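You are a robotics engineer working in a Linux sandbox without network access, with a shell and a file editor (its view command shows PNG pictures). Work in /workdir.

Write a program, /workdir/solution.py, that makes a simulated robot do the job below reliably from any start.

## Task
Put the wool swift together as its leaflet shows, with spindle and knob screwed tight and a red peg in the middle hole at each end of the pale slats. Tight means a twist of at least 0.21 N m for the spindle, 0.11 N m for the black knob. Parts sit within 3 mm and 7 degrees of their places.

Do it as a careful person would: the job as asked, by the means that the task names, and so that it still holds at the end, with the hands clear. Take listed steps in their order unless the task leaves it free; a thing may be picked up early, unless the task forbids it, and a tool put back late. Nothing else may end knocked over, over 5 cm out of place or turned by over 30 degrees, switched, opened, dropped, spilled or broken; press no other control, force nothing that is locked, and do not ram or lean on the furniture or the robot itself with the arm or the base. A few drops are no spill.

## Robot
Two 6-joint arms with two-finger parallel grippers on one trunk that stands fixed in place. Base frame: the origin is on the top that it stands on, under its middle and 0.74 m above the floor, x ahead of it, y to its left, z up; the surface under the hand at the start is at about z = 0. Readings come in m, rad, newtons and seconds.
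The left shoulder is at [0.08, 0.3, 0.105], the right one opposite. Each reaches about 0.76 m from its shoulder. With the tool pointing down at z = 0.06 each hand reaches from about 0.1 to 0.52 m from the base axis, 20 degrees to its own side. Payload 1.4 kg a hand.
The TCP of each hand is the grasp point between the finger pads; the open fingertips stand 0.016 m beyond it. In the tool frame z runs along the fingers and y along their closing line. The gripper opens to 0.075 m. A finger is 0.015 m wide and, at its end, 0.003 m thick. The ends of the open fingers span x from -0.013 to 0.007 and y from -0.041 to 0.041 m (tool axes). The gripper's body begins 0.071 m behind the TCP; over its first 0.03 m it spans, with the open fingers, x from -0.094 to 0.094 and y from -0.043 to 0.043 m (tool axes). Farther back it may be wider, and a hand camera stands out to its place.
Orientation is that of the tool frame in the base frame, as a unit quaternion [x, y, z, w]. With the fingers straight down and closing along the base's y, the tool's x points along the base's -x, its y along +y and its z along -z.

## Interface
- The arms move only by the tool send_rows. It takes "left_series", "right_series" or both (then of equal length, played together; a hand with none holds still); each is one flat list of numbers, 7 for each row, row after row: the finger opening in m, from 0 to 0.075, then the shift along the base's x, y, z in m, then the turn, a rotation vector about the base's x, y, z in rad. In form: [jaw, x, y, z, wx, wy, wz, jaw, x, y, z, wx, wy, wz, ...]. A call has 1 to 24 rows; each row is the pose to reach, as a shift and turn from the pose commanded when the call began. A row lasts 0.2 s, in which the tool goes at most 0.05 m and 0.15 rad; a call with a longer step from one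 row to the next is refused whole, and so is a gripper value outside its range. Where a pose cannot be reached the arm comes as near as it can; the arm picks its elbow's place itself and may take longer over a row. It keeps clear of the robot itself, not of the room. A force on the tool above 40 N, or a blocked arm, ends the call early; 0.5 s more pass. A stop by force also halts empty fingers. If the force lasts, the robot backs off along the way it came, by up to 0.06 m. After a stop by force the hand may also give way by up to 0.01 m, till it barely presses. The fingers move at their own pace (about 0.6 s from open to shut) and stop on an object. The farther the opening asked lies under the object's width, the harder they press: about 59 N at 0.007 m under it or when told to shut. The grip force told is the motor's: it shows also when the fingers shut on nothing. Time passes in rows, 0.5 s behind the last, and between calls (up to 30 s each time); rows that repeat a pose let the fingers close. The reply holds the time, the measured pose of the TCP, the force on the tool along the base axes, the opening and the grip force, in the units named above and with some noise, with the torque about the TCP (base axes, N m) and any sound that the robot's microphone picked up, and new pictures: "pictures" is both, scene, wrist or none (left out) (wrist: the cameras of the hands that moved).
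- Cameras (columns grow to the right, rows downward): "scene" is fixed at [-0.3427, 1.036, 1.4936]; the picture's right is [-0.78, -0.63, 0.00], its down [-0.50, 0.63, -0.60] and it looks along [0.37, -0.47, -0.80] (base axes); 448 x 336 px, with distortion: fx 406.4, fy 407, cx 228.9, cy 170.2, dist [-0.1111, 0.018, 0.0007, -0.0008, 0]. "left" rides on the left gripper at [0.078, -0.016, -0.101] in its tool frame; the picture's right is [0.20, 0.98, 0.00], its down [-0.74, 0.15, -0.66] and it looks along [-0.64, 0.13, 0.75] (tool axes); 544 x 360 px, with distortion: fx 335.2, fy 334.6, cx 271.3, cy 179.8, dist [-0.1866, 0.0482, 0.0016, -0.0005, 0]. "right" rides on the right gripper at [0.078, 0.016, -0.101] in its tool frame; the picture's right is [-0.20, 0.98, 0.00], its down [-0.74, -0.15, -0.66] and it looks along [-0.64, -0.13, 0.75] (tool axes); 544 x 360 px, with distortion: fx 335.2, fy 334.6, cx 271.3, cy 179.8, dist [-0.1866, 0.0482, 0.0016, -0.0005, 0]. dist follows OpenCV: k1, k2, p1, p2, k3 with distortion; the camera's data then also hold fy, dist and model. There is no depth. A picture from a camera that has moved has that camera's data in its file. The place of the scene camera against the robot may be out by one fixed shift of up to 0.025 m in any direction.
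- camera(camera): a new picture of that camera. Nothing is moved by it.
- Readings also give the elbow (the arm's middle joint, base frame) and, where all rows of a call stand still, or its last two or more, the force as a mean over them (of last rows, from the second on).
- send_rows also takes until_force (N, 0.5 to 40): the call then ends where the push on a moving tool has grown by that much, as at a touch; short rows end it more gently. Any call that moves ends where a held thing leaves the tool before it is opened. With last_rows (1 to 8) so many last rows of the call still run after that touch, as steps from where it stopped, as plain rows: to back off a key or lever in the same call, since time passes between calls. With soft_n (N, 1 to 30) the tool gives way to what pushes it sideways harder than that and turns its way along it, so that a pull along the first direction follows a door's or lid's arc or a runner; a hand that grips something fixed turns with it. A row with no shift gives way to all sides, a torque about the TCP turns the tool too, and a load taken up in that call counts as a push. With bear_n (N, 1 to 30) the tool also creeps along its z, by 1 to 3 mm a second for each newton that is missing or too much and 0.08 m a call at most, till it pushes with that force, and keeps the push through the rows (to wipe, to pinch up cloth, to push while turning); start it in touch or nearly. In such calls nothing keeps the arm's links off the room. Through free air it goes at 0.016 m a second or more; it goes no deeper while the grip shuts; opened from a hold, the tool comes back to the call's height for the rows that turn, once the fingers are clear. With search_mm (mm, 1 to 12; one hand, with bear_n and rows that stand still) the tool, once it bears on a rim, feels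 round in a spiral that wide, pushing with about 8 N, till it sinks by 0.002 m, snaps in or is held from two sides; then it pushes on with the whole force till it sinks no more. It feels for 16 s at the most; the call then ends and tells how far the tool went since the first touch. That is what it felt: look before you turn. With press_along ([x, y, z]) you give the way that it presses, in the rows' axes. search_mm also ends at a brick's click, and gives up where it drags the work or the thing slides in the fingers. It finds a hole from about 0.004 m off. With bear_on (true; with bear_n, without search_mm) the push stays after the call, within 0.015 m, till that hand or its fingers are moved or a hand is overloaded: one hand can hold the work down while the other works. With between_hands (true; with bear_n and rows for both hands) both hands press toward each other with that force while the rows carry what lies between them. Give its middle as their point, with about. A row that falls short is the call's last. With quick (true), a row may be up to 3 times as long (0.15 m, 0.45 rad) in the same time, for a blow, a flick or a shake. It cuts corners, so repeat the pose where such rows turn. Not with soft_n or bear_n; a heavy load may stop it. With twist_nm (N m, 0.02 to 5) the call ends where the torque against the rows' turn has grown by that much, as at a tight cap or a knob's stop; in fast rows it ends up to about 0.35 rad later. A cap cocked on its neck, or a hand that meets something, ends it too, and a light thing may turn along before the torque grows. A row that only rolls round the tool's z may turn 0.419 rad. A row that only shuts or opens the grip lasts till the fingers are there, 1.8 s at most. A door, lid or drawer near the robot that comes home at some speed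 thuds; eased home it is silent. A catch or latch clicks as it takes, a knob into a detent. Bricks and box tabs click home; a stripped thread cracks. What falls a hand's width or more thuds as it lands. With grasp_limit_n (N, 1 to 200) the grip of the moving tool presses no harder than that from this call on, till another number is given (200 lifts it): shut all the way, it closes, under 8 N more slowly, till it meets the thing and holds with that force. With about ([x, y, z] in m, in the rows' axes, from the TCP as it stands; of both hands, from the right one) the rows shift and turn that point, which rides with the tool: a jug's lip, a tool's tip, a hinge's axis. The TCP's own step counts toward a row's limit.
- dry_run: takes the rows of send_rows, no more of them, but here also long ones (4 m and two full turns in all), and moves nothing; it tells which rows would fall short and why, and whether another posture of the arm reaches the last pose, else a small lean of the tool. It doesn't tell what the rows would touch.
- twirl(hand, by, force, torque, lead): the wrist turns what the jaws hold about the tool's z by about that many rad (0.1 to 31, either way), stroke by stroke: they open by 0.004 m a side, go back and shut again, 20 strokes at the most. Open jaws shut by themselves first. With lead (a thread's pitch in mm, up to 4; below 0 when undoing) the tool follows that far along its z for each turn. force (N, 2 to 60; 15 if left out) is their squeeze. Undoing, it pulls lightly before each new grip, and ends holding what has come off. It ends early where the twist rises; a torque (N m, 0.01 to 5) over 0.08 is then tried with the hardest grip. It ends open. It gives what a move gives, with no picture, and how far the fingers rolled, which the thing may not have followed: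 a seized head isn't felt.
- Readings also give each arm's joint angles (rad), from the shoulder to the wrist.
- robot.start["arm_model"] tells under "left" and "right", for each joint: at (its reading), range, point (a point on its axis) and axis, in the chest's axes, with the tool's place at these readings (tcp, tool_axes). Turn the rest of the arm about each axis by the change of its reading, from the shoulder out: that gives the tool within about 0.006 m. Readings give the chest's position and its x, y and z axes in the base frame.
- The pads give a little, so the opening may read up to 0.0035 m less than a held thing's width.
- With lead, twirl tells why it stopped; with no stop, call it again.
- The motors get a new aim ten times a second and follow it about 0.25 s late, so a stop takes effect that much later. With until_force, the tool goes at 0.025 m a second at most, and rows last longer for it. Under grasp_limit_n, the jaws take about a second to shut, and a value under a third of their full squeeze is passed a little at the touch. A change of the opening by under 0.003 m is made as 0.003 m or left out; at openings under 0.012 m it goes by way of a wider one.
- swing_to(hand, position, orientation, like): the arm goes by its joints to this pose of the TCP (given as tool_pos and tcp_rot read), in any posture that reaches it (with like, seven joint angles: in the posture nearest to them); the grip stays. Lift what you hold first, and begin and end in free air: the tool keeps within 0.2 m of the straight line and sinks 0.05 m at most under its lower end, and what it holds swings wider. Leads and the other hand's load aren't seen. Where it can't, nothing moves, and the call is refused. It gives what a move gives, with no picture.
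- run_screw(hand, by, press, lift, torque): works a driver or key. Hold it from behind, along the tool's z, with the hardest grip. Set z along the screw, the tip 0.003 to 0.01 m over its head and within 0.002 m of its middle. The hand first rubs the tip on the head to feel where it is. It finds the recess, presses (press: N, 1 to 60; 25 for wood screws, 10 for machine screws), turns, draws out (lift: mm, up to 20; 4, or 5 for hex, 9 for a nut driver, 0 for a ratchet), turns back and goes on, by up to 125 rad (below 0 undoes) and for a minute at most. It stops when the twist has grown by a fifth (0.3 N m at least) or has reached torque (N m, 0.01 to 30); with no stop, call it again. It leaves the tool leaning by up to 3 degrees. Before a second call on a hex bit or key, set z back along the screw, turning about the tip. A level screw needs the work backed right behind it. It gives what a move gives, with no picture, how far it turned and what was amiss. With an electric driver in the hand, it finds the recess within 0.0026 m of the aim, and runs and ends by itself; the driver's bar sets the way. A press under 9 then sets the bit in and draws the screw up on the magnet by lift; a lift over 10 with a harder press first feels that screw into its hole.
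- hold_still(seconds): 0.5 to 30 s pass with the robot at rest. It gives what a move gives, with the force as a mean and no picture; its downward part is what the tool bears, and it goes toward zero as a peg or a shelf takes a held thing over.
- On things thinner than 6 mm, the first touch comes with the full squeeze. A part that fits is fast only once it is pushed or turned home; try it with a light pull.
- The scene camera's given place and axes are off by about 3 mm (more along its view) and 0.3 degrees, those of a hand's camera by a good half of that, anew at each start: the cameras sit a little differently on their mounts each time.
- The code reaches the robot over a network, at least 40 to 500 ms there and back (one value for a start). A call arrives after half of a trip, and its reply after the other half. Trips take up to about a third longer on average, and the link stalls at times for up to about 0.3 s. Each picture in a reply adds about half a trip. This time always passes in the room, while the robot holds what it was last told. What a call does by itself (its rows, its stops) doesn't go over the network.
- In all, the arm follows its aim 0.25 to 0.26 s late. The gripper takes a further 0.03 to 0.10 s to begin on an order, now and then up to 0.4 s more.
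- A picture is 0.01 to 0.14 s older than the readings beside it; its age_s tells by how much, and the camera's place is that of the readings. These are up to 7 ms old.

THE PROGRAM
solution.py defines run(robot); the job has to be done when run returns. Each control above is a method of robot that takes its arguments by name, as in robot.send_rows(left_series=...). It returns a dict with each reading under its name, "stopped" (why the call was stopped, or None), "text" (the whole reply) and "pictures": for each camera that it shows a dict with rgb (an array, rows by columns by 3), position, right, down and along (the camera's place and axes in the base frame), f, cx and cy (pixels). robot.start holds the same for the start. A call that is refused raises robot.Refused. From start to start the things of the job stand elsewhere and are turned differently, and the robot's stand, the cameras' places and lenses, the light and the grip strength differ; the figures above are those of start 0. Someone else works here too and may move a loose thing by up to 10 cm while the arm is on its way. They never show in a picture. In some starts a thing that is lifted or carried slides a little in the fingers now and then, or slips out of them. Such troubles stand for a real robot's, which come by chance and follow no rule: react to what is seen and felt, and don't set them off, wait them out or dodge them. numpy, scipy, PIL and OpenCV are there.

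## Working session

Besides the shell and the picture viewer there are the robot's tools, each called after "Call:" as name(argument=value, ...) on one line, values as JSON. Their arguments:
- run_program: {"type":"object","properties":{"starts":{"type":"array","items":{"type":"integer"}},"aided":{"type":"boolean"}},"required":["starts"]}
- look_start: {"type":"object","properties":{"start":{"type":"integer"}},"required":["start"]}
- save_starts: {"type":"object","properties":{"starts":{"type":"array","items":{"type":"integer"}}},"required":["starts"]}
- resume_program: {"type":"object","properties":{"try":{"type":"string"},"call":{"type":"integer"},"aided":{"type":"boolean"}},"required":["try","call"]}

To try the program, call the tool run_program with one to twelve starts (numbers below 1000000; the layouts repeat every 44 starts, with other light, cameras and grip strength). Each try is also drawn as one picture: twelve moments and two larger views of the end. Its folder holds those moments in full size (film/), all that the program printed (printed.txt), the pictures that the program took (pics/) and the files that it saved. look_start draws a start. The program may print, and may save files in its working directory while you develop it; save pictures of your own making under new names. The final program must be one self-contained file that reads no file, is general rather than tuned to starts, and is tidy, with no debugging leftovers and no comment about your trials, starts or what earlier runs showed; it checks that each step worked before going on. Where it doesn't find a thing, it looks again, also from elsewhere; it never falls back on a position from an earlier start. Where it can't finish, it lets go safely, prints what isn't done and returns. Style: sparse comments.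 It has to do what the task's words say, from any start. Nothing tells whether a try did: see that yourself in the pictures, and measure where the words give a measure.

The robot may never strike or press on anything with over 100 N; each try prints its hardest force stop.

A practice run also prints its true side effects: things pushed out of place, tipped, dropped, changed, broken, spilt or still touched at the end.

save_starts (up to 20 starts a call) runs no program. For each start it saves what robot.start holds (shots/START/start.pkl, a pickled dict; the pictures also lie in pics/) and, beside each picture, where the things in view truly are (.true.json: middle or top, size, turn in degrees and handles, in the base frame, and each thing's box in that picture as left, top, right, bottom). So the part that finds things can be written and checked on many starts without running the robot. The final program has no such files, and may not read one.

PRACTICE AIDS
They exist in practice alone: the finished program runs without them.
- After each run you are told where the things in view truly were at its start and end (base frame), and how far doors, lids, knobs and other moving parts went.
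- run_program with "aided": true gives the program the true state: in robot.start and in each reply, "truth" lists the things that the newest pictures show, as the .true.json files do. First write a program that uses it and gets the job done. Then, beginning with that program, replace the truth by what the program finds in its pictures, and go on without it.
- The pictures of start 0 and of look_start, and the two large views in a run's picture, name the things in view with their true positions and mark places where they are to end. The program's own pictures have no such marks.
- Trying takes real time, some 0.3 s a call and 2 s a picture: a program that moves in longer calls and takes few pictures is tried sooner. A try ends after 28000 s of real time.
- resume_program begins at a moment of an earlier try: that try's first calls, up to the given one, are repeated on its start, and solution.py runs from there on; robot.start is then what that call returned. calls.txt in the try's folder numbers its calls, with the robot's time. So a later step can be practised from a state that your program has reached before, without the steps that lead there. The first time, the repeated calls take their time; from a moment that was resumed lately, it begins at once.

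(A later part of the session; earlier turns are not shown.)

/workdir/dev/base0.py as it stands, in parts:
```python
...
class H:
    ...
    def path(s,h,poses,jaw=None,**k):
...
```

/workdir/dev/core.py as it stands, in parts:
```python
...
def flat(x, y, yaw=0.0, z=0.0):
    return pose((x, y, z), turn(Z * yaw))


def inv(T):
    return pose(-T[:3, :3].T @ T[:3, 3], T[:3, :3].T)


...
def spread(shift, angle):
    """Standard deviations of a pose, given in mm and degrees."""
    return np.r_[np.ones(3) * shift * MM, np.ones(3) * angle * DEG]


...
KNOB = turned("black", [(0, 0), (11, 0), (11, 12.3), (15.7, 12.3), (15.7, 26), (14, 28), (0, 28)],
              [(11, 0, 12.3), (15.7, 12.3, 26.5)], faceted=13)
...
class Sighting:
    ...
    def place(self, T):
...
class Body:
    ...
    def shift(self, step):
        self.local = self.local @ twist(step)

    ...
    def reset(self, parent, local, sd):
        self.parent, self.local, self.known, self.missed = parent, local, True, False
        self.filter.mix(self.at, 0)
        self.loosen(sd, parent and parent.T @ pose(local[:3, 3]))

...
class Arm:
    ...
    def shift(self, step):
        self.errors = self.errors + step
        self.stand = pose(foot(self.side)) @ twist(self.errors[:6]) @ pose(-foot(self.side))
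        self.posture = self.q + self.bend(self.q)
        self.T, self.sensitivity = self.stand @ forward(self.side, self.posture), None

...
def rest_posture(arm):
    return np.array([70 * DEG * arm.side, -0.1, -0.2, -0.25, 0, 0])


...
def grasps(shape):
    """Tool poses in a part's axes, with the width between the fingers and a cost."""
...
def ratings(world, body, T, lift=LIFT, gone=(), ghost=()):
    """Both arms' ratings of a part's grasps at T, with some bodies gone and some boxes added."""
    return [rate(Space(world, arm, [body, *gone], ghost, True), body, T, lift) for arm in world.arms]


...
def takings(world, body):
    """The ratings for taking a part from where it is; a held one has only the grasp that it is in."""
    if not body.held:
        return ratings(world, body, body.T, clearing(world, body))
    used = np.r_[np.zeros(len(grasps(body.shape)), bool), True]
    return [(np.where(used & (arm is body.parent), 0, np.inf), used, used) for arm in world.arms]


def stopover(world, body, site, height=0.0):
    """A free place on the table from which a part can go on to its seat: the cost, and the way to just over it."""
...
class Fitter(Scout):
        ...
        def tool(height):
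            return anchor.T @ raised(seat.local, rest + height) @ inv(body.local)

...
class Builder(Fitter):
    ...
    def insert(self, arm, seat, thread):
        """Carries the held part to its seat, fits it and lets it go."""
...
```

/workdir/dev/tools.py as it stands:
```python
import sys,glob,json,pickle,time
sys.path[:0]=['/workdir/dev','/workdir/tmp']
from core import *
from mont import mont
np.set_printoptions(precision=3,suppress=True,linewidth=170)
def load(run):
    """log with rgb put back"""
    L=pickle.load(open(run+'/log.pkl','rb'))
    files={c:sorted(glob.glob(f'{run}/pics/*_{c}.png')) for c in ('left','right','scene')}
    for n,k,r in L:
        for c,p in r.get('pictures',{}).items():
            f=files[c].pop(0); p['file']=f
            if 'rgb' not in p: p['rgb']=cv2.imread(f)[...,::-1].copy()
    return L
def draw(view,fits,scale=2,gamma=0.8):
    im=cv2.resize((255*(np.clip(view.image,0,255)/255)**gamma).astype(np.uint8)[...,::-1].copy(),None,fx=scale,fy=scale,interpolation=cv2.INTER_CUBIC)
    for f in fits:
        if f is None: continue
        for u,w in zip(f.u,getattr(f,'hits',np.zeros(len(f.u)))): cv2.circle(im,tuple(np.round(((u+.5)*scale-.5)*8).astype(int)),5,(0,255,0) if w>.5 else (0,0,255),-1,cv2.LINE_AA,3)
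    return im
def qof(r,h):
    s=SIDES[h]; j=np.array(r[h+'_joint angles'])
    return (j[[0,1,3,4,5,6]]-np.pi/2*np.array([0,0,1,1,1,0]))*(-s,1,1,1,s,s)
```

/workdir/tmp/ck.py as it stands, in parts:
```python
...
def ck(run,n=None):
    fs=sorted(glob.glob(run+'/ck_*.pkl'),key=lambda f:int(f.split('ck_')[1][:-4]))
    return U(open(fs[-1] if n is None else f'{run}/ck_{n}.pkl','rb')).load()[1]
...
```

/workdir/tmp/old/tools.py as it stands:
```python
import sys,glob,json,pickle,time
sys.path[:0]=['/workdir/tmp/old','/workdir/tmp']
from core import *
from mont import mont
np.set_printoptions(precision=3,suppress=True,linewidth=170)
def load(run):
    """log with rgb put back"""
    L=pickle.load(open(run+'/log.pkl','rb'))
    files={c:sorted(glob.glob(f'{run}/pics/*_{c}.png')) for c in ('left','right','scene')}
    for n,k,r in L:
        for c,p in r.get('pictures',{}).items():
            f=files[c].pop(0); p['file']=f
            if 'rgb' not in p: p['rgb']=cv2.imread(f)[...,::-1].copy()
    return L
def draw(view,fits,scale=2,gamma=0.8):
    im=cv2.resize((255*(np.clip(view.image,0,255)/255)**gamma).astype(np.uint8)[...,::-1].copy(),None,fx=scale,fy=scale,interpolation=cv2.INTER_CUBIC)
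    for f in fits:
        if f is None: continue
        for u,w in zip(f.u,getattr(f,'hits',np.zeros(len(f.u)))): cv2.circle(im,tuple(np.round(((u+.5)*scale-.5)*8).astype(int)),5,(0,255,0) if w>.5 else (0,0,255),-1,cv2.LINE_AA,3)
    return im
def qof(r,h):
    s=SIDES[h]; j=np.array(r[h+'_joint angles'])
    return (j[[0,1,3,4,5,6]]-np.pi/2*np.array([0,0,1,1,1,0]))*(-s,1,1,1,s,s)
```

Call:
run_program(starts=[82,62,83,61,44,46,4,6,53,10])

```text
start 82: the program ran to its end; ended at 1221 s after 724 calls; force stops 0; side effects: none; picture: runs/028_start82/film.png
truly, at the start (base frame, m): threaded base slat middle [0.385, 0.146, 0.009], turned -133.0 degrees; dark cross slat middle [0.335, 0.308, 0.009], turned -178.0 degrees; pale swift slat middle [0.375, 0.424, 0.009], turned 179.0 degrees; pale swift slat middle [0.481, 0.486, 0.009], turned 179.0 degrees; red peg middle [0.315, -0.13, 0.065], turned 88.0 degrees; red peg middle [0.372, -0.132, 0.065], turned 88.0 degrees; red peg middle [0.313, -0.19, 0.065], turned 88.0 degrees; red peg middle [0.37, -0.192, 0.065], turned 88.0 degrees; bearing disc middle [0.418, -0.011, 0.005], turned 57.0 degrees; bearing disc middle [0.481, -0.139, 0.005], turned -122.0 degrees; spindle middle [0.228, -0.119, 0.055], turned 68.0 degrees; black knob middle [0.377, -0.323, 0.014], turned -119.0 degrees; orange cotton reel middle [0.378, -0.42, 0.023], turned 90.0 degrees; peg block middle [0.313, -0.16, 0.013], turned -92.0 degrees; yellow cotton reel middle [0.288, -0.425, 0.023], turned 90.0 degrees; green cotton reel middle [0.368, -0.495, 0.023], turned 90.0 degrees
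truly, at the end (base frame, m): threaded base slat middle [0.263, 0.061, 0.009], turned 128.0 degrees; dark cross slat middle [0.263, 0.06, 0.009], turned 38.0 degrees; pale swift slat middle [0.264, 0.06, 0.062], turned 171.0 degrees; pale swift slat middle [0.264, 0.06, 0.062], turned 83.0 degrees; red peg middle [0.384, 0.043, 0.11], turned 130.0 degrees; red peg middle [0.278, 0.181, 0.11], turned 119.0 degrees; red peg middle [0.249, -0.061, 0.11], turned 112.0 degrees; red peg middle [0.144, 0.079, 0.11], turned 149.0 degrees; bearing disc middle [0.264, 0.061, 0.075], turned -154.0 degrees; spindle middle [0.263, 0.061, 0.047], turned 21.0 degrees; black knob middle [0.263, 0.061, 0.095], turned -71.0 degrees; blue cotton reel middle [0.283, -0.575, 0.023], turned 90.0 degrees; red cotton reel middle [0.278, -0.5, 0.023], turned 90.0 degrees; yellow cotton reel middle [0.288, -0.425, 0.023], turned 90.0 degrees; purple cotton reel middle [0.373, -0.57, 0.023], turned 90.0 degrees; green cotton reel middle [0.368, -0.495, 0.023], turned 90.0 degrees
Trying again: the peg does not go into its place.
The wool swift is put together.

start 62: the program ran to its end; ended at 3766 s after 1808 calls; force stops 0; side effects: none; picture: runs/028_start62/film.png
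truly, at the start (base frame, m): threaded base slat middle [0.347, 0.214, 0.009], turned 83.0 degrees; dark cross slat middle [0.302, 0.41, 0.009], turned -180.0 degrees; pale swift slat middle [0.426, 0.473, 0.009], turned 177.0 degrees; pale swift slat middle [0.438, 0.536, 0.009], turned -179.0 degrees; red peg middle [0.304, -0.081, 0.065], turned 96.0 degrees; red peg middle [0.36, -0.075, 0.065], turned 96.0 degrees; red peg middle [0.31, -0.141, 0.065], turned 96.0 degrees; red peg middle [0.367, -0.135, 0.065], turned 96.0 degrees; bearing disc middle [0.202, 0.103, 0.005], turned 102.0 degrees; bearing disc middle [0.425, 0.02, 0.005], turned 57.0 degrees; spindle middle [0.188, -0.051, 0.016], turned 163.0 degrees; black knob middle [0.185, -0.303, 0.014], turned -68.0 degrees; orange cotton reel middle [0.328, -0.37, 0.023], turned 90.0 degrees; turned column middle [0.413, -0.47, 0.04], turned 90.0 degrees; green cotton reel middle [0.318, -0.445, 0.023], turned 90.0 degrees; peg block middle [0.306, -0.111, 0.013], turned -84.0 degrees
truly, at the end (base frame, m): threaded base slat middle [0.295, 0.135, 0.009], turned 155.0 degrees; dark cross slat middle [0.295, 0.134, 0.009], turned 66.0 degrees; pale swift slat middle [0.295, 0.135, 0.062], turned -159.0 degrees; pale swift slat middle [0.295, 0.134, 0.062], turned 110.0 degrees; red peg middle [0.304, -0.081, 0.065], turned 96.0 degrees; red peg middle [0.36, -0.075, 0.065], turned 96.0 degrees; red peg middle [0.31, -0.141, 0.065], turned 96.0 degrees; red peg middle [0.367, -0.135, 0.065], turned 96.0 degrees; bearing disc middle [0.295, 0.134, 0.075], turned 84.0 degrees; black knob middle [0.358, 0.378, 0.014], turned 115.0 degrees; blue cotton reel middle [0.233, -0.525, 0.023], turned 90.0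 degrees; red cotton reel middle [0.228, -0.45, 0.023], turned 90.0 degrees; purple cotton reel middle [0.323, -0.52, 0.023], turned 90.0 degrees; green cotton reel middle [0.318, -0.445, 0.023], turned 90.0 degrees; reel stand base middle [0.328, -0.69, 0.09], turned -90.0 degrees; yellow cotton reel middle [0.238, -0.375, 0.023], turned 90.0 degrees
Trying again: the cross slat cannot be taken to its place.
Trying again: the knob is not to be seen in its place.
Trying again: the knob cannot be taken to its place.
Trying again: the knob cannot be taken to its place.
Trying again: the knob cannot be taken to its place.
Trying again: the knob cannot be taken to its place.
Trying again: the knob cannot be taken to its place.
Trying again: the knob cannot be taken to its place.
Trying again: the knob cannot be taken to its place.
Trying again: the knob cannot be taken to its place.
Giving up: the knob cannot be taken to its place. Not done: knob, peg, peg, peg, peg.

start 83: the program ran to its end; ended at 980 s after 571 calls; force stops 0; side effects: none; picture: runs/028_start83/film.png
truly, at the start (base frame, m): threaded base slat middle [0.315, 0.14, 0.009], turned 119.0 degrees; dark cross slat middle [0.271, 0.418, 0.009], turned 166.0 degrees; pale swift slat middle [0.343, 0.511, 0.009], turned 177.0 degrees; pale swift slat middle [0.481, 0.635, 0.009], turned 173.0 degrees; red peg middle [0.411, -0.056, 0.065], turned 103.0 degrees; red peg middle [0.466, -0.043, 0.065], turned 103.0 degrees; red peg middle [0.424, -0.114, 0.065], turned 103.0 degrees; red peg middle [0.48, -0.101, 0.065], turned 103.0 degrees; bearing disc middle [0.074, -0.092, 0.005], turned -62.0 degrees; bearing disc middle [0.42, -0.208, 0.005], turned -96.0 degrees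; spindle middle [0.361, -0.098, 0.055], turned 103.0 degrees; black knob middle [0.2, -0.038, 0.014], turned -5.0 degrees; orange cotton reel middle [0.378, -0.32, 0.023], turned 90.0 degrees; green cotton reel middle [0.368, -0.395, 0.023], turned 90.0 degrees; yellow cotton reel middle [0.288, -0.325, 0.023], turned 90.0 degrees; turned column middle [0.463, -0.42, 0.04], turned 90.0 degrees
truly, at the end (base frame, m): threaded base slat middle [0.259, 0.107, 0.009], turned -142.0 degrees; dark cross slat middle [0.259, 0.107, 0.009], turned 130.0 degrees; pale swift slat middle [0.258, 0.107, 0.062], turned 83.0 degrees; pale swift slat middle [0.258, 0.107, 0.062], turned 173.0 degrees; red peg middle [0.379, 0.094, 0.111], turned 132.0 degrees; red peg middle [0.243, -0.013, 0.11], turned 130.0 degrees; red peg middle [0.273, 0.229, 0.11], turned 106.0 degrees; red peg middle [0.137, 0.122, 0.109], turned 150.0 degrees; bearing disc middle [0.259, 0.107, 0.048], turned -115.0 degrees; bearing disc middle [0.258, 0.107, 0.075], turned -72.0 degrees; spindle middle [0.259, 0.107, 0.047], turned 102.0 degrees; black knob middle [0.259, 0.107, 0.095], turned 97.0 degrees; blue cotton reel middle [0.283, -0.475, 0.023], turned 90.0 degrees; red cotton reel middle [0.278, -0.4, 0.023], turned 90.0 degrees; reel stand base middle [0.378, -0.64, 0.09], turned -90.0 degrees; purple cotton reel middle [0.373, -0.47, 0.023], turned 90.0 degrees
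The wool swift is put together.

start 61: the program ran to its end; ended at 1386 s after 632 calls; force stops 0; side effects: none; picture: runs/028_start61/film.png
truly, at the start (base frame, m): threaded base slat middle [0.306, -0.017, 0.009], turned -132.0 degrees; dark cross slat middle [0.333, 0.184, 0.009], turned 177.0 degrees; pale swift slat middle [0.379, 0.267, 0.009], turned -178.0 degrees; pale swift slat middle [0.354, 0.388, 0.009], turned -179.0 degrees; red peg middle [0.339, -0.333, 0.065], turned 78.0 degrees; red peg middle [0.395, -0.345, 0.065], turned 78.0 degrees; red peg middle [0.326, -0.392, 0.065], turned 78.0 degrees; red peg middle [0.382, -0.404, 0.065], turned 78.0 degrees; bearing disc middle [0.399, -0.248, 0.005], turned -17.0 degrees; bearing disc middle [0.295, -0.222, 0.005], turned -121.0 degrees; spindle middle [0.224, -0.324, 0.016], turned 136.0 degrees; black knob middle [0.019, -0.455, 0.014], turned -36.0 degrees; peg block middle [0.332, -0.362, 0.013], turned -102.0 degrees; wool swift leaflet middle [0.576, -0.073, 0.133], turned -87.0 degrees; orange cotton reel middle [0.328, -0.57, 0.023], turned 90.0 degrees; red tape gun middle [0.297, 0.694, 0.029], turned 10.0 degrees
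truly, at the end (base frame, m): threaded base slat middle [0.279, -0.083, 0.009], turned -149.0 degrees; dark cross slat middle [0.279, -0.083, 0.009], turned 122.0 degrees; pale swift slat middle [0.279, -0.083, 0.062], turned 73.0 degrees; pale swift slat middle [0.279, -0.083, 0.062], turned 163.0 degrees; red peg middle [0.396, -0.118, 0.11], turned 116.0 degrees; red peg middle [0.162, -0.048, 0.11], turned -92.0 degrees; red peg middle [0.314, 0.033, 0.11], turned 145.0 degrees; red peg middle [0.242, -0.2, 0.11], turned 10.0 degrees; bearing disc middle [0.279, -0.083, 0.075], turned 4.0 degrees; spindle middle [0.279, -0.083, 0.047], turned -177.0 degrees; black knob middle [0.279, -0.083, 0.095], turned 133.0 degrees; yellow cotton reel middle [0.238, -0.575, 0.023], turned 90.0 degrees; red cotton reel middle [0.228, -0.65, 0.023], turned 90.0 degrees; red tape gun middle [0.297, 0.694, 0.029], turned 10.0 degrees; blue cotton reel middle [0.233, -0.725, 0.023], turned 90.0 degrees; orange cotton reel middle [0.328, -0.57, 0.023], turned 90.0 degrees
truly, parts that move: brown carton right bottom flap turns from 90 (shut) to 0 (open) degrees: -0 at the start, -0 to -0 on the way, -0 at the end
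The wool swift is put together.

start 44: the program ran to its end; ended at 1050 s after 564 calls; force stops 0; side effects: none; picture: runs/028_start44/film.png
truly, at the start (base frame, m): threaded base slat middle [0.362, 0.272, 0.009], turned 159.0 degrees; dark cross slat middle [0.286, 0.388, 0.009], turned 177.0 degrees; pale swift slat middle [0.475, 0.51, 0.009], turned -178.0 degrees; pale swift slat middle [0.305, 0.602, 0.009], turned -172.0 degrees; red peg middle [0.423, -0.024, 0.065], turned 93.0 degrees; red peg middle [0.48, -0.021, 0.065], turned 93.0 degrees; red peg middle [0.426, -0.084, 0.065], turned 93.0 degrees; red peg middle [0.483, -0.081, 0.065], turned 93.0 degrees; bearing disc middle [0.365, 0.101, 0.005], turned 134.0 degrees; bearing disc middle [0.407, -0.242, 0.005], turned -151.0 degrees; spindle middle [0.294, -0.077, 0.016], turned 180.0 degrees; black knob middle [0.073, -0.111, 0.014], turned 82.0 degrees; orange cotton reel middle [0.378, -0.32, 0.023], turned 90.0 degrees; green cotton reel middle [0.368, -0.395, 0.023], turned 90.0 degrees; yellow cotton reel middle [0.288, -0.325, 0.023], turned 90.0 degrees; turned column middle [0.463, -0.42, 0.04], turned 90.0 degrees
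truly, at the end (base frame, m): threaded base slat middle [0.235, 0.052, 0.009], turned 79.0 degrees; dark cross slat middle [0.235, 0.052, 0.009], turned 171.0 degrees; pale swift slat middle [0.235, 0.052, 0.062], turned 122.0 degrees; pale swift slat middle [0.235, 0.052, 0.062], turned -147.0 degrees; red peg middle [0.338, 0.119, 0.109], turned 95.0 degrees; red peg middle [0.134, -0.015, 0.111], turned 107.0 degrees; red peg middle [0.301, -0.051, 0.11], turned 111.0 degrees; red peg middle [0.17, 0.156, 0.11], turned 123.0 degrees; bearing disc middle [0.235, 0.052, 0.075], turned -64.0 degrees; spindle middle [0.235, 0.052, 0.047], turned -79.0 degrees; black knob middle [0.235, 0.052, 0.095], turned 86.0 degrees; blue cotton reel middle [0.283, -0.475, 0.023], turned 90.0 degrees; red cotton reel middle [0.278, -0.4, 0.023], turned 90.0 degrees; reel stand base middle [0.378, -0.64, 0.09], turned -90.0 degrees; purple cotton reel middle [0.373, -0.47, 0.023], turned 90.0 degrees; green cotton reel middle [0.368, -0.395, 0.023], turned 90.0 degrees
The wool swift is put together.

start 46: the program ran to its end; ended at 1293 s after 569 calls; force stops 0; side effects: none; picture: runs/028_start46/film.png
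truly, at the start (base frame, m): threaded base slat middle [0.38, -0.036, 0.009], turned -97.0 degrees; dark cross slat middle [0.257, 0.209, 0.009], turned 159.0 degrees; pale swift slat middle [0.337, 0.325, 0.009], turned -179.0 degrees; pale swift slat middle [0.366, 0.417, 0.009], turned 173.0 degrees; red peg middle [0.394, -0.263, 0.065], turned 90.0 degrees; red peg middle [0.451, -0.263, 0.065], turned 90.0 degrees; red peg middle [0.394, -0.323, 0.065], turned 90.0 degrees; red peg middle [0.451, -0.323, 0.065], turned 90.0 degrees; bearing disc middle [0.392, -0.422, 0.005], turned 23.0 degrees; bearing disc middle [0.25, 0.018, 0.005], turned 33.0 degrees; spindle middle [0.292, -0.24, 0.016], turned 155.0 degrees; black knob middle [0.214, -0.361, 0.014], turned -56.0 degrees; yellow cotton reel middle [0.288, -0.525, 0.023], turned 90.0 degrees; orange cotton reel middle [0.378, -0.52, 0.023], turned 90.0 degrees; red cotton reel middle [0.278, -0.6, 0.023], turned 90.0 degrees; green cotton reel middle [0.368, -0.595, 0.023], turned 90.0 degrees
truly, at the end (base frame, m): threaded base slat middle [0.251, -0.07, 0.009], turned -139.0 degrees; dark cross slat middle [0.251, -0.07, 0.009], turned 133.0 degrees; pale swift slat middle [0.251, -0.071, 0.062], turned 84.0 degrees; pale swift slat middle [0.251, -0.07, 0.062], turned 175.0 degrees; red peg middle [0.372, -0.081, 0.111], turned -98.0 degrees; red peg middle [0.263, 0.051, 0.11], turned -70.0 degrees; red peg middle [0.239, -0.192, 0.11], turned 9.0 degrees; red peg middle [0.128, -0.06, 0.109], turned -64.0 degrees; bearing disc middle [0.251, -0.07, 0.075], turned 100.0 degrees; black knob middle [0.251, -0.07, 0.095], turned 55.0 degrees; red cotton reel middle [0.278, -0.6, 0.023],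 turned 90.0 degrees; yellow cotton reel middle [0.288, -0.525, 0.023], turned 90.0 degrees; blue cotton reel middle [0.283, -0.675, 0.023], turned 90.0 degrees; green cotton reel middle [0.368, -0.595, 0.023], turned 90.0 degrees; orange cotton reel middle [0.378, -0.52, 0.023], turned 90.0 degrees; purple cotton reel middle [0.373, -0.67, 0.023], turned 90.0 degrees
The wool swift is put together.

start 4: the program ran to its end; ended at 1197 s after 579 calls; force stops 0; side effects: none; picture: runs/028_start4/film.png
truly, at the start (base frame, m): threaded base slat middle [0.388, 0.074, 0.009], turned 143.0 degrees; dark cross slat middle [0.357, 0.328, 0.009], turned -167.0 degrees; pale swift slat middle [0.428, 0.528, 0.009], turned -177.0 degrees; pale swift slat middle [0.392, 0.607, 0.009], turned 177.0 degrees; red peg middle [0.453, -0.091, 0.065], turned 91.0 degrees; red peg middle [0.51, -0.09, 0.065], turned 91.0 degrees; red peg middle [0.455, -0.151, 0.065], turned 91.0 degrees; red peg middle [0.512, -0.15, 0.065], turned 91.0 degrees; bearing disc middle [0.111, 0.02, 0.005], turned 145.0 degrees; spindle middle [0.273, -0.097, 0.016], turned 178.0 degrees; black knob middle [0.173, -0.162, 0.014], turned -17.0 degrees; orange cotton reel middle [0.378, -0.32, 0.023], turned 90.0 degrees; green cotton reel middle [0.368, -0.395, 0.023], turned 90.0 degrees; yellow cotton reel middle [0.288, -0.325, 0.023], turned 90.0 degrees; turned column middle [0.463, -0.42, 0.04], turned 90.0 degrees; red cotton reel middle [0.278, -0.4, 0.023], turned 90.0 degrees
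truly, at the end (base frame, m): threaded base slat middle [0.247, 0.039, 0.009], turned 71.0 degrees; dark cross slat middle [0.247, 0.039, 0.009], turned 161.0 degrees; pale swift slat middle [0.247, 0.039, 0.062], turned 115.0 degrees; pale swift slat middle [0.247, 0.039, 0.062], turned -155.0 degrees; red peg middle [0.298, -0.072, 0.11], turned 83.0 degrees; red peg middle [0.137, -0.012, 0.11], turned 167.0 degrees; red peg middle [0.358, 0.09, 0.11], turned 170.0 degrees; red peg middle [0.195, 0.15, 0.11], turned 123.0 degrees; bearing disc middle [0.246, 0.039, 0.075], turned 80.0 degrees; black knob middle [0.247, 0.039, 0.095], turned 7.0 degrees; blue cotton reel middle [0.283, -0.475, 0.023], turned 90.0 degrees; red cotton reel middle [0.278, -0.4, 0.023], turned 90.0 degrees; purple cotton reel middle [0.373, -0.47, 0.023], turned 90.0 degrees; reel stand base middle [0.378, -0.64, 0.09], turned -90.0 degrees; yellow cotton reel middle [0.288, -0.325, 0.023], turned 90.0 degrees; green cotton reel middle [0.368, -0.395, 0.023], turned 90.0 degrees
The wool swift is put together.

start 6: the program ran to its end; ended at 956 s after 554 calls; force stops 0; side effects: none; picture: runs/028_start6/film.png
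truly, at the start (base frame, m): threaded base slat middle [0.319, 0.079, 0.009], turned 2.0 degrees; dark cross slat middle [0.277, 0.219, 0.009], turned -178.0 degrees; pale swift slat middle [0.45, 0.323, 0.009], turned 177.0 degrees; pale swift slat middle [0.399, 0.424, 0.009], turned -169.0 degrees; red peg middle [0.399, -0.295, 0.065], turned 117.0 degrees; red peg middle [0.45, -0.269, 0.065], turned 117.0 degrees; red peg middle [0.426, -0.348, 0.065], turned 117.0 degrees; red peg middle [0.477, -0.322, 0.065], turned 117.0 degrees; bearing disc middle [0.402, -0.136, 0.005], turned -50.0 degrees; bearing disc middle [0.297, -0.1, 0.005], turned 80.0 degrees; spindle middle [0.325, -0.374, 0.016], turned 117.0 degrees; black knob middle [0.246, -0.247, 0.014], turned 40.0 degrees; peg block middle [0.412, -0.322, 0.013], turned -63.0 degrees; orange cotton reel middle [0.378, -0.52, 0.023], turned 90.0 degrees; green cotton reel middle [0.368, -0.595, 0.023], turned 90.0 degrees; turned column middle [0.463, -0.62, 0.04], turned 90.0 degrees
truly, at the end (base frame, m): threaded base slat middle [0.229, -0.036, 0.009], turned -1.0 degrees; dark cross slat middle [0.229, -0.036, 0.009], turned 90.0 degrees; pale swift slat middle [0.229, -0.035, 0.062], turned 44.0 degrees; pale swift slat middle [0.229, -0.035, 0.062], turned 133.0 degrees; red peg middle [0.318, 0.049, 0.11], turned -48.0 degrees; red peg middle [0.141, -0.119, 0.11], turned -143.0 degrees; red peg middle [0.313, -0.124, 0.11], turned 159.0 degrees; red peg middle [0.146, 0.054, 0.11], turned -148.0 degrees; bearing disc middle [0.229, -0.036, 0.075], turned -64.0 degrees; spindle middle [0.229, -0.036, 0.047], turned -58.0 degrees; black knob middle [0.229, -0.036, 0.095], turned 90.0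 degrees; red cotton reel middle [0.278, -0.6, 0.023], turned 90.0 degrees; yellow cotton reel middle [0.288, -0.525, 0.023], turned 90.0 degrees; blue cotton reel middle [0.283, -0.675, 0.023], turned 90.0 degrees; green cotton reel middle [0.368, -0.595, 0.023], turned 90.0 degrees; orange cotton reel middle [0.378, -0.52, 0.023], turned 90.0 degrees
The wool swift is put together.

start 53: the program ran to its end; ended at 1514 s after 715 calls; force stops 0; side effects: none; picture: runs/028_start53/film.png
truly, at the start (base frame, m): threaded base slat middle [0.324, 0.274, 0.009], turned 99.0 degrees; dark cross slat middle [0.444, 0.521, 0.009], turned 178.0 degrees; pale swift slat middle [0.474, 0.576, 0.009], turned 180.0 degrees; pale swift slat middle [0.303, 0.682, 0.009], turned -162.0 degrees; red peg middle [0.372, 0.011, 0.065], turned 109.0 degrees; red peg middle [0.426, 0.029, 0.065], turned 109.0 degrees; red peg middle [0.392, -0.046, 0.065], turned 109.0 degrees; red peg middle [0.445, -0.027, 0.065], turned 109.0 degrees; bearing disc middle [0.225, 0.086, 0.005], turned 166.0 degrees; spindle middle [0.239, 0.033, 0.016], turned 146.0 degrees; black knob middle [0.286, -0.173, 0.014], turned 75.0 degrees; orange cotton reel middle [0.378, -0.27, 0.023], turned 90.0 degrees; green cotton reel middle [0.368, -0.345, 0.023], turned 90.0 degrees; turned column middle [0.463, -0.37, 0.04], turned 90.0 degrees; yellow cotton reel middle [0.288, -0.275, 0.023], turned 90.0 degrees; purple cotton reel middle [0.373, -0.42, 0.023], turned 90.0 degrees
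truly, at the end (base frame, m): threaded base slat middle [0.366, 0.264, 0.009], turned 96.0 degrees; dark cross slat middle [0.366, 0.264, 0.009], turned -173.0 degrees; pale swift slat middle [0.366, 0.264, 0.062], turned 144.0 degrees; pale swift slat middle [0.366, 0.264, 0.062], turned -127.0 degrees; red peg middle [0.465, 0.191, 0.11], turned -7.0 degrees; red peg middle [0.269, 0.336, 0.11], turned 165.0 degrees; red peg middle [0.438, 0.362, 0.11], turned 141.0 degrees; red peg middle [0.292, 0.166, 0.11], turned 117.0 degrees; bearing disc middle [0.365, 0.264, 0.048], turned -23.0 degrees; bearing disc middle [0.366, 0.264, 0.075], turned -129.0 degrees; spindle middle [0.366, 0.264, 0.047], turned 172.0 degrees; black knob middle [0.366, 0.264, 0.095], turned 129.0 degrees; blue cotton reel middle [0.283, -0.425, 0.023], turned 90.0 degrees; reel stand base middle [0.378, -0.59, 0.09], turned -90.0 degrees; red cotton reel middle [0.278, -0.35, 0.023], turned 90.0 degrees; purple cotton reel middle [0.373, -0.42, 0.023], turned 90.0 degrees
Trying again: the disc is not where it was.
Trying again: the disc is not where it was.
Trying again: the peg does not go into its place.
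The wool swift is put together.

start 10: the program ran to its end; ended at 1072 s after 590 calls; force stops 0; side effects: none; picture: runs/028_start10/film.png
truly, at the start (base frame, m): threaded base slat middle [0.323, 0.192, 0.009], turned -7.0 degrees; dark cross slat middle [0.484, 0.351, 0.009], turned 177.0 degrees; pale swift slat middle [0.353, 0.436, 0.009], turned -178.0 degrees; pale swift slat middle [0.405, 0.534, 0.009], turned 169.0 degrees; red peg middle [0.382, -0.156, 0.065], turned 80.0 degrees; red peg middle [0.438, -0.165, 0.065], turned 80.0 degrees; red peg middle [0.371, -0.215, 0.065], turned 80.0 degrees; red peg middle [0.428, -0.224, 0.065], turned 80.0 degrees; bearing disc middle [0.275, -0.047, 0.005], turned 56.0 degrees; bearing disc middle [0.531, -0.267, 0.005], turned -176.0 degrees; spindle middle [0.277, -0.179, 0.016], turned 79.0 degrees; black knob middle [0.25, -0.232, 0.014], turned 142.0 degrees; peg block middle [0.376, -0.185, 0.013], turned -100.0 degrees; orange cotton reel middle [0.378, -0.42, 0.023], turned 90.0 degrees; green cotton reel middle [0.368, -0.495, 0.023], turned 90.0 degrees; turned column middle [0.463, -0.52, 0.04], turned 90.0 degrees
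truly, at the end (base frame, m): threaded base slat middle [0.248, 0.073, 0.009], turned -138.0 degrees; dark cross slat middle [0.248, 0.073, 0.009], turned 134.0 degrees; pale swift slat middle [0.248, 0.073, 0.062], turned 86.0 degrees; pale swift slat middle [0.248, 0.073, 0.062], turned 177.0 degrees; red peg middle [0.257, 0.195, 0.11], turned 85.0 degrees; red peg middle [0.126, 0.08, 0.109], turned 117.0 degrees; red peg middle [0.37, 0.066, 0.111], turned 119.0 degrees; red peg middle [0.239, -0.049, 0.11], turned -2.0 degrees; bearing disc middle [0.249, 0.073, 0.048], turned 65.0 degrees; bearing disc middle [0.248, 0.073, 0.075], turned -137.0 degrees; spindle middle [0.248, 0.073, 0.047], turned -94.0 degrees; black knob middle [0.248, 0.073, 0.095], turned -144.0 degrees; blue cotton reel middle [0.283, -0.575, 0.023], turned 90.0 degrees; red cotton reel middle [0.278, -0.5, 0.023], turned 90.0 degrees; yellow cotton reel middle [0.288, -0.425, 0.023], turned 90.0 degrees; purple cotton reel middle [0.373, -0.57, 0.023], turned 90.0 degrees
The wool swift is put together.
```

```bash
cd /workdir; ./dbg 028_start62 "fetch knob" 170 | grep -av 'align\|settle' | head -70; ./dbg 028_start62 "" 170 | grep -a 'fetch knob\|TROUBLE\|search' | tail -n +8 | head -40 | cut -c1-130
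```

```text
310 fetch knob 3.5072 inf
310 hold right [-3.12 0. 26.37] 0.4 0.052
314 flip knob [0.89 0.47]
318 grip 0.0301 0.032
325 v167 r upp:273,0.98,0.8,15
325 seen right [-0.56 1.64 6.26] [0.31 0.58 0.4 ]
329 seen right [ 0.91 -0.22 9.08] [0.31 0.53 0.37]
331 entry [-0.07 -2.15 2.25] [-0.6 -2.1 -0.8]
332 sink [1.4 1.87 2.86] [2.9 5.2 3.7]
333 wiggle [2.77 1.47 3.65] [2.4 4.2 2.3]
334 sink [2.01 1.99 2.67] [0.1 0.4 0.2]
335 wiggle [3.14 1.77 2.67] [2.3 6.1 3.2]
336 sink [2.51 2.35 2.84] [3.1 3.7 2.7]
337 seen right [-0.45 -3.47 2.38] [0.33 0.66 0.43]
337 start thread 10
341 v170 r !kno:78,0.36,0.2,0
345 watch left 1.2246 [ 0.29 -0.74 -0.61] 0.2416
346 v171 l !kno:80,0.35,0.0,0
347 watch left 1.1362 [ 0.79 -0.11 -0.61] 0.24
348 v172 l blo:96,0.74,0.9,0 !kno:79,0.31,0.2,7
349 watch left 1.1633 [ 0.84 0.32 -0.44] 0.2391
350 v173 l !kno:83,0.45,0.2,13
350 TROUBLE the knob is not to be seen in its place
352 watch left 4.0654 [ 0.79 0.09 -0.61] 0.3412
353 v174 l !low:402,0.81,0.8,0
353 search knob True [373.59 157.87 95.73] [ 0.01 -0.01 -1. ] [(1.9), (0.9)]
354 watch left 1.2056 [ 0.48 -0.64 -0.61] 0.2197
355 search knob True [364.79 153.37 97.06] [-0.02 -0.02 -1. ] [(3.0)]
355 fetch knob inf 54.7389
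357 v177 l kno:115,0.72,0.6,3
357 flip knob [0.73 0.21]
359 v178 l !kno:113,0.63,0.6,0 bas:64,0.69,0.7,1
361 grip 0.0301 0.032
363 v179 l Mlow:101,0.99,1.0,1 kno:95,0.73,0.5,1 Mupp:78,0.98,0.9,0
370 v181 l !kno:115,0.81,1.0,0
371 watch left 1.1189 [ 0.61 0.26 -0.75] 0.3397
372 search knob True [339.73 379.01 28. ] [ 0. -0. -1.] [(1.8), (1.7)]
373 watch left 1.1242 [-0.09 0.65 -0.75] 0.219
374 v183 l !kno:116,0.73,0.5,0
374 search knob True [339.74 379.02 28. ] [ 0. -0. -1.] [(1.1)]
374 v184 l !kno:116,0.73,0.5,0
374 fetch knob inf 52.0024
376 v185 l !kno:116,0.75,1.0,0
376 flip knob [0.77 0.28]
378 v186 l !kno:113,0.74,1.0,0
381 grip 0.0301 0.032
383 v187 l !kno:97,0.78,1.0,0
390 v189 l !kno:115,0.80,1.0,0
391 watch left 1.119 [ 0.4 0.53 -0.75] 0.3407
392 search knob True [419.62 299.28 28. ] [-0. -0. -1.] [(2.7), (1.4)]
393 watch left 1.1361 [ 0.61 -0.25 -0.75] 0.2166
394 search knob True [419.45 299.34 28. ] [ 0. 0. -1.] [(4.6)]
394 v192 l !kno:116,0.82,1.0,0
394 fetch knob inf 52.0035
396 v193 l !kno:115,0.77,1.0,0
396 flip knob [0.75 0.36]
398 v194 l !kno:114,0.72,1.0,0
401 grip 0.0301 0.032
410 v197 l !kno:115,0.79,1.0,0
411 watch left 1.1166 [ 0.25 0.61 -0.75] 0.3422
412 search knob True [420.08 400.03 28. ] [-0. -0. -1.] [(3.1), (1.9), (1.2)]
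413 watch left 1.1354 [ 0.65 -0.08 -0.75] 0.2176
414 search knob True [420.56 399.09 28. ] [ 0. 0. -1.] [(5.5)]
414 fetch knob inf 52.0046
416 flip knob [0.8 0.23]
418 v202 l kno:114,0.75,1.0,2
420 grip 0.0301 0.032
429 v205 l !kno:115,0.78,0.9,1
430 watch left 1.1189 [ 0.4 0.53 -0.75] 0.3395
431 search knob True [199. 537.66 28. ] [-0. -0. -1.] [(3.2), (1.7), (1.2)]
355 fetch knob inf 54.7389
372 search knob True [339.73 379.01 28. ] [ 0. -0. -1.] [(1.8), (1.7)]
374 search knob True [339.74 379.02 28. ] [ 0. -0. -1.] [(1.1)]
374 fetch knob inf 52.0024
392 search knob True [419.62 299.28 28. ] [-0. -0. -1.] [(2.7), (1.4)]
394 search knob True [419.45 299.34 28. ] [ 0. 0. -1.] [(4.6)]
394 fetch knob inf 52.0035
412 search knob True [420.08 400.03 28. ] [-0. -0. -1.] [(3.1), (1.9), (1.2)]
414 search knob True [420.56 399.09 28. ] [ 0. 0. -1.] [(5.5)]
414 fetch knob inf 52.0046
431 search knob True [199. 537.66 28. ] [-0. -0. -1.] [(3.2), (1.7), (1.2)]
433 search knob True [199.34 538.28 28. ] [ 0. 0. -1.] [(4.9)]
433 fetch knob inf 52.0037
448 fetch knob inf 52.0021
465 search knob True [418.97 299.31 28. ] [-0. -0. -1.] [(2.6), (1.6), (1.0)]
467 search knob True [418.88 299.09 28. ] [ 0. 0. -1.] [(4.5)]
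467 fetch knob inf 52.0032
482 fetch knob inf 52.0027
499 search knob True [378.67 398.75 28. ] [ 0. -0. -1.] [(2.6), (1.4), (1.2)]
501 search knob False [378.67 398.75 28. ] [ 0. -0. -1.] []
503 search knob True [368.85 345.23 28. ] [-0. -0. -1.] [(3.8), (3.7)]
505 search knob True [368.37 345.62 28. ] [ 0. 0. -1.] [(5.2), (4.6)]
505 fetch knob inf 52.0031
520 TROUBLE the knob cannot be taken to its place
523 search knob True [420.62 398.73 28. ] [-0. -0. -1.] [(2.9), (1.5), (1.2)]
525 search knob True [420.51 397.26 28. ] [ 0. -0. -1.] [(4.8)]
525 fetch knob inf 52.0014
544 search knob True [398.74 381.18 28. ] [ 0. 0. -1.] [(2.2), (1.9)]
546 search knob True [398.53 380.33 28. ] [ 0. -0. -1.] [(3.9)]
546 fetch knob inf 52.0005
563 search knob True [359.06 380.61 28. ] [ 0. 0. -1.] [(2.7), (1.7)]
565 search knob True [359.06 380.6 28. ] [ 0. 0. -1.] [(2.0)]
565 fetch knob inf 52.0017
582 search knob True [419.9 401.33 28. ] [-0. -0. -1.] [(3.1), (1.5), (1.3)]
584 search knob True [419.64 399.73 28. ] [ 0. 0. -1.] [(4.7)]
584 fetch knob inf 52.0009
603 search knob True [279.62 361.48 28. ] [-0. 0. -1.] [(2.7), (1.3)]
607 search knob True [279.62 361.49 28. ] [-0. 0. -1.] [(5.6)]
607 fetch knob inf 52.0018
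624 search knob True [379.2 478.9 28. ] [ 0. -0. -1.] [(2.4), (2.0), (1.1)]
```

```bash
cd /workdir && ./dbg 028_start62 "" 170 | awk '$1>=321 && $1<=337'; ./vw 028_start62 3 0.95 167 168 169 170 185 186; python3 tmp/ms.py 028 knob; python3 tmp/ms.py 027 knob;  cat tmp/ms.py
```

```text
325 v167 r upp:273,0.98,0.8,15
325 seen right [-0.56 1.64 6.26] [0.31 0.58 0.4 ]
325 align 0 3.07 [-0.17 -1.85 0.09] 9
326 align 1 1.95 [1. 0.58 0.01] 12
327 align 2 1.55 [-0.34 -0.83 0.08] 12
329 seen right [ 0.91 -0.22 9.08] [0.31 0.53 0.37]
329 align 3 1.67 [-0.7 0.38 0.08] 15
330 align 4 1.28 [0.51 0.37 0.06] 19
331 entry [-0.07 -2.15 2.25] [-0.6 -2.1 -0.8]
332 sink [1.4 1.87 2.86] [2.9 5.2 3.7]
333 wiggle [2.77 1.47 3.65] [2.4 4.2 2.3]
334 sink [2.01 1.99 2.67] [0.1 0.4 0.2]
335 wiggle [3.14 1.77 2.67] [2.3 6.1 3.2]
336 sink [2.51 2.35 2.84] [3.1 3.7 2.7]
337 seen right [-0.45 -3.47 2.38] [0.33 0.66 0.43]
337 start thread 10
028_start10 321:kno,r0.4,1eye,e1w0,sd0.6/0.3
028_start4 299:kno,l0.2,2eye,e1w0,sd0.3/0.4
028_start44 288:kno,r0.4,1eye,e1w0,sd0.4/0.5
028_start46 289:kno,r0.2,2eye,e1w0,sd0.2/0.3
028_start53 344:kno,l0.4,2eye,e1w0,sd0.2/0.3
028_start6 284:kno,r0.2,1eye,e1w0,sd0.5/0.3
028_start61 359:kno,r0.2,2eye,e1w0,sd0.3/0.2
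028_start62 310:kno,r0.4,1eye,e1w2,sd0.3/0.5!
028_start82 328:kno,r0.4,1eye,e1w0,sd0.6/0.3
028_start83 315:kno,l0.2,2eye,e1w0,sd0.3/0.3
027_start14 307:kno,r-0.3,2eye,e1w0,sd0.3/0.3
027_start17 
027_start18 
027_start29 305:kno,r0.0,1eye,e1w0,sd0.3/0.4
027_start34 331:kno,r0.2,1eye,e1w0,sd0.5/0.3
027_start38 
027_start39 
027_start47 308:kno,r0.4,1eye,e1w0,sd0.3/0.5
027_start52 366:kno,r-0.3,1eye,e1w0,sd0.4/0.5
027_start66 360:kno,r0.4,1eye,e1w0,sd0.5/0.3
027_start7 343:kno,r-0.3,2eye,e1w0,sd0.4/0.4
027_start87 364:kno,r0.4,1eye,e1w0,sd0.5/0.4
# mate statistics: ms.py RUNPREFIX [name]
import sys,glob,re
for d in sorted(glob.glob(f'/workdir/runs/{sys.argv[1]}*')):
    out=[];cur=None
    for l in open(d+'/dbg.txt'):
        w=l.split(); 
        if len(w)<3: continue
        if w[2]=='fetch': name=w[3]
        if w[2]=='hold': cur=dict(n=w[0],t=int(w[1]),name=name,arm=w[3][0],pitch=w[-2],e=0,w=0,eye=set(),sd=None)
        if not cur: continue
        if w[2]=='seen':
            cur['eye'].add(w[3][0]); last=re.findall(r'\[([^\]]*)\]',l)[1].split()
        if w[2]=='entry':
            cur['e']+=1; cur['sd']=cur['sd'] or last
        if w[2]=='wiggle': cur['w']+=1
        if w[2] in('placed','TROUBLE','stroke') and cur['e']:
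            if len(sys.argv)<3 or cur['name']==sys.argv[2]:
                out.append(f"{cur['n']}:{cur['name'][:3]},{cur['arm']}{float(cur['pitch']):.1f},{'2' if len(cur['eye'])>1 else '1'}eye,e{cur['e']}w{cur['w']},sd{float(cur['sd'][0]):.1f}/{float(cur['sd'][1]):.1f}"+('!' if w[2]=='TROUBLE' else ''))
            cur=None
    print(d.split('/')[-1],' '.join(out))
```

View /workdir/tmp/a.png

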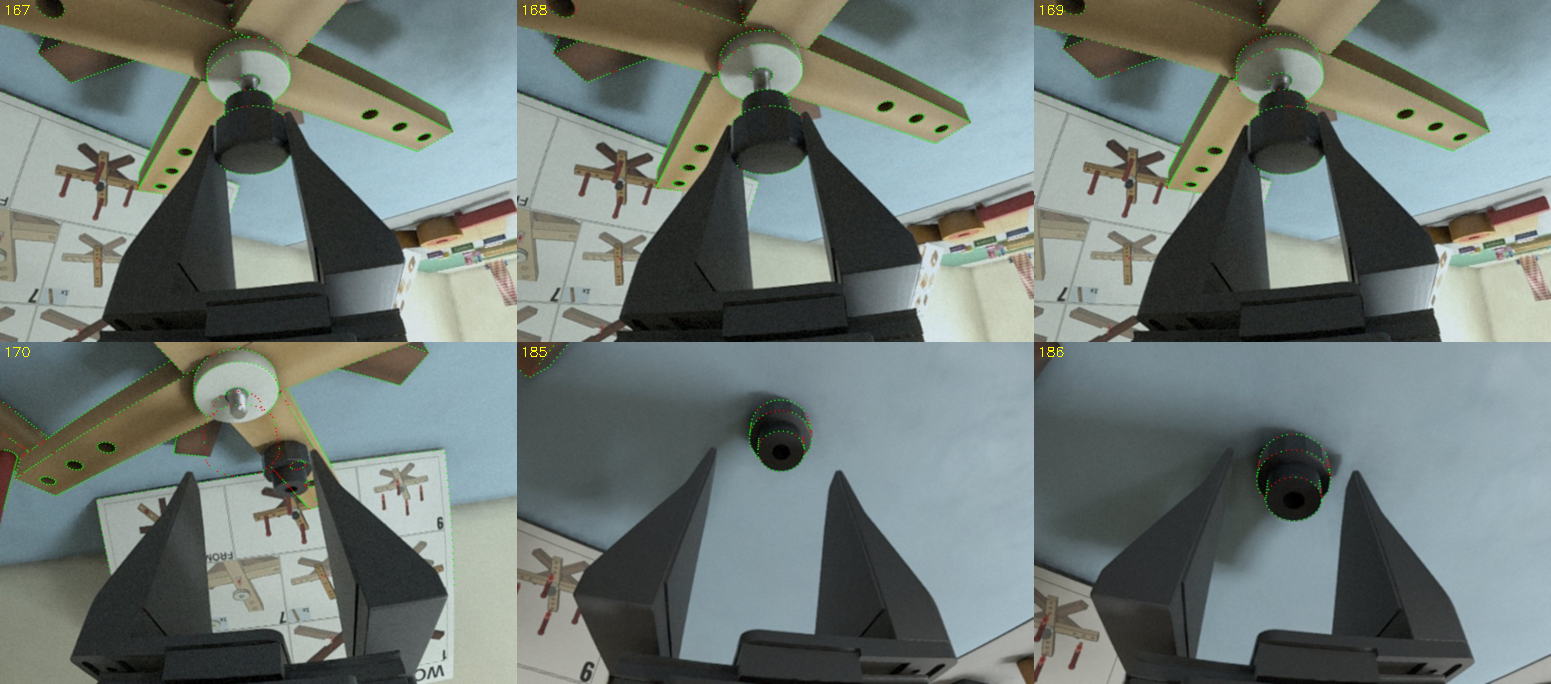

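```bash
cd /workdir && for d in runs/02[78]_start*; do awk -v r=${d#runs/} '$3=="fetch"{name=$4} $3=="entry"{e=$0} $3=="sink"{k=$0} $3=="seen"{s=$0} $3=="start"&&$4=="thread"{t=$5; want=1; e0=e; k0=k; s0=s} $3=="stroke"&&want{want=0; split(e0,a,/[][]/); split(k0,b,/[][]/); split(s0,c,/[][]/); split($0,d,/[][]/); printf "%s %s e[%s] k[%s] seen[%s] n%s first[%s]\n", r, substr(name,1,2), a[2], b[2], c[2], t, d[2]}' $d/dbg.txt; done | sed 's/  */ /g; s/_start/_/' | sort -k2,2 -s
```

```text
027_14 kn e[ 0.21 -0.13 1.28] k[-0.11 -0.31 -0.34] seen[-0.37 -0.03 0.16] n1 first[-0.31 -0.13 7.68]
027_29 kn e[-0.91 0.57 0.06] k[-0.31 0.82 0.06] seen[ 0.05 0.06 -0.48] n6 first[-0.15 0.19 7.55]
027_34 kn e[-0.8 -0.05 1.94] k[ 0.34 -0.42 -0.37] seen[ 0.5 -0.59 -0.75] n16 first[ 0.07 -0.04 7.66]
027_47 kn e[ 0.68 -0.32 0.99] k[ 0.12 0.77 -0.42] seen[-0.41 0.24 0.74] n13 first[-0.36 -0.07 7.41]
027_52 kn e[ 1.94 -0.53 2.13] k[ 2.07 -1.8 1.82] seen[ 1.07 -0.51 0.5 ] n0 first[-0.45 -0.35 7.76]
027_66 kn e[ 0.2 -0.24 1.58] k[ 1.36 0.44 -0.8 ] seen[ 1.31 0.41 -0.86] n15 first[0.15 0. 7.69]
027_7 kn e[0.03 0.23 1.14] k[ 0.76 0.25 -0.01] seen[0.11 0.35 1.1 ] n7 first[0.18 0.28 7.84]
027_87 kn e[-0.18 0.08 2.28] k[ 0.27 0.1 -0.77] seen[ 1.11 0.67 -0.81] n13 first[0.31 0.06 7.37]
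028_10 kn e[ 0.51 -0.89 -0.2 ] k[ 1.45 0.32 -0.35] seen[ 0.31 -0.1 -0.1 ] n13 first[-0.06 0.07 7.76]
028_4 kn e[ 0.16 -0.18 0.04] k[-0.51 0.24 -0.1 ] seen[-0.28 -0.04 0.14] n19 first[-0.25 -0.1 7.62]
028_44 kn e[-0.24 -0.58 -0.11] k[0.92 1.84 0.44] seen[ 0.19 -0.41 -0.08] n15 first[ 0.19 -0.28 7.72]
028_46 kn e[-0.32 0.16 0.01] k[-0.38 -0.56 0.04] seen[-0.44 -0.18 0.16] n20 first[-0.1 -0.15 7.9 ]
028_53 kn e[ 0.31 -0.12 -0.26] k[0.2 0.24 0.33] seen[-0.11 0.27 0.09] n15 first[-0.07 0.21 7.92]
028_6 kn e[-0.16 -0.26 2.02] k[0.27 0.32 0.41] seen[ 0.62 0.15 -0.2 ] n17 first[ 0.13 -0.14 7.76]
028_61 kn e[ 0.32 -0.01 1.68] k[-0.04 0.51 -0.23] seen[-0.46 -0.14 -0.08] n16 first[-0.3 -0.09 7.66]
028_82 kn e[-0.27 0.39 4.42] k[-0.27 0.41 -0.54] seen[-0.09 0.91 -0.49] n12 first[0.13 0.13 7.75]
028_83 kn e[-0.18 0.23 0.21] k[0.1 0.64 0.9 ] seen[-0.02 0.03 0.43] n19 first[-0.05 0.32 7.76]
027_39 sp e[-0.28 0.8 7.65] k[-0.01 -0.68 1.35] seen[-0.66 1.11 1.19] n19 first[-0.1 0.14 5.35]
028_82 sp e[-0.13 -0.76 6.01] k[ 0.33 -0.3 1.15] seen[-0.67 -1.48 1.05] n19 first[-0.6 -0.06 5.62]
028_83 sp e[ 0.18 -0.15 9.28] k[-0.08 -0.7 2.23] seen[0.88 0.18 1.41] n16 first[0.2 0.11 5.86]
```

```bash
cd /workdir && cat > tmp/d62.py <<'E'
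import sys; sys.path.insert(0,'/workdir/tmp')
from ck import *
np.set_printoptions(precision=2,suppress=True,linewidth=200)
job=ck('runs/028_start62'); w=job.world; b=w.knob
for a in w.arms: a.q=rest_posture(a); a.shift(0)
b.reset(None,flat(0.34,0.38)@KNOB.rests[2],spread(1,1))
print([ (round(np.arctan2(g.tool[0,2],-g.tool[2,2]),2)) for g in grasps(KNOB)])
for r in takings(w,b): print('pick',r[0])
for spot in ((0.3,0.4,0),(0.3,0.4,1.57),(0.35,0.45,0.5)):
  for r in ratings(w,b,flat(*spot)@KNOB.rests[1])[:1]: print('side',r[0])
print(KNOB.rests[1])
c,h=stopover(w,b,job.site); print(c,h.place@inv(h.grasp.tool))
E
python3 tmp/d62.py
```

```text
[np.float64(0.0), np.float64(0.2), np.float64(0.4), np.float64(0.6), np.float64(0.8), np.float64(-0.3), np.float64(-0.55), np.float64(-0.8), np.float64(1.57), np.float64(-1.57), np.float64(2.3), np.float64(-2.3), np.float64(3.14), np.float64(0.0), np.float64(0.0), np.float64(-0.31), np.float64(-0.31), np.float64(0.31), np.float64(0.31)]
pick [inf inf inf inf inf inf inf inf inf inf inf inf  0. inf inf inf inf inf inf]
pick [inf inf inf inf inf inf inf inf inf inf inf inf inf inf inf inf inf inf inf]
side [ inf  inf  inf  inf  inf  inf  inf 0.82 1.28 0.24  inf  inf  inf  inf  inf  inf  inf  inf  inf]
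side [ inf  inf  inf  inf  inf  inf  inf  inf 0.02  inf 0.13  inf  inf  inf  inf  inf  inf  inf  inf]
side [ inf  inf  inf  inf  inf  inf  inf  inf 0.38 0.32 2.79  inf  inf  inf  inf  inf  inf  inf  inf]
[[ 1.    0.    0.    0.  ]
 [ 0.    0.   -1.    0.02]
 [ 0.    1.    0.    0.02]
 [ 0.    0.    0.    1.  ]]
52.00019489583295 [[-0.97 -0.26  0.    0.28]
 [-0.26  0.97 -0.    0.36]
 [ 0.   -0.   -1.    0.03]
 [ 0.    0.    0.    1.  ]]
```

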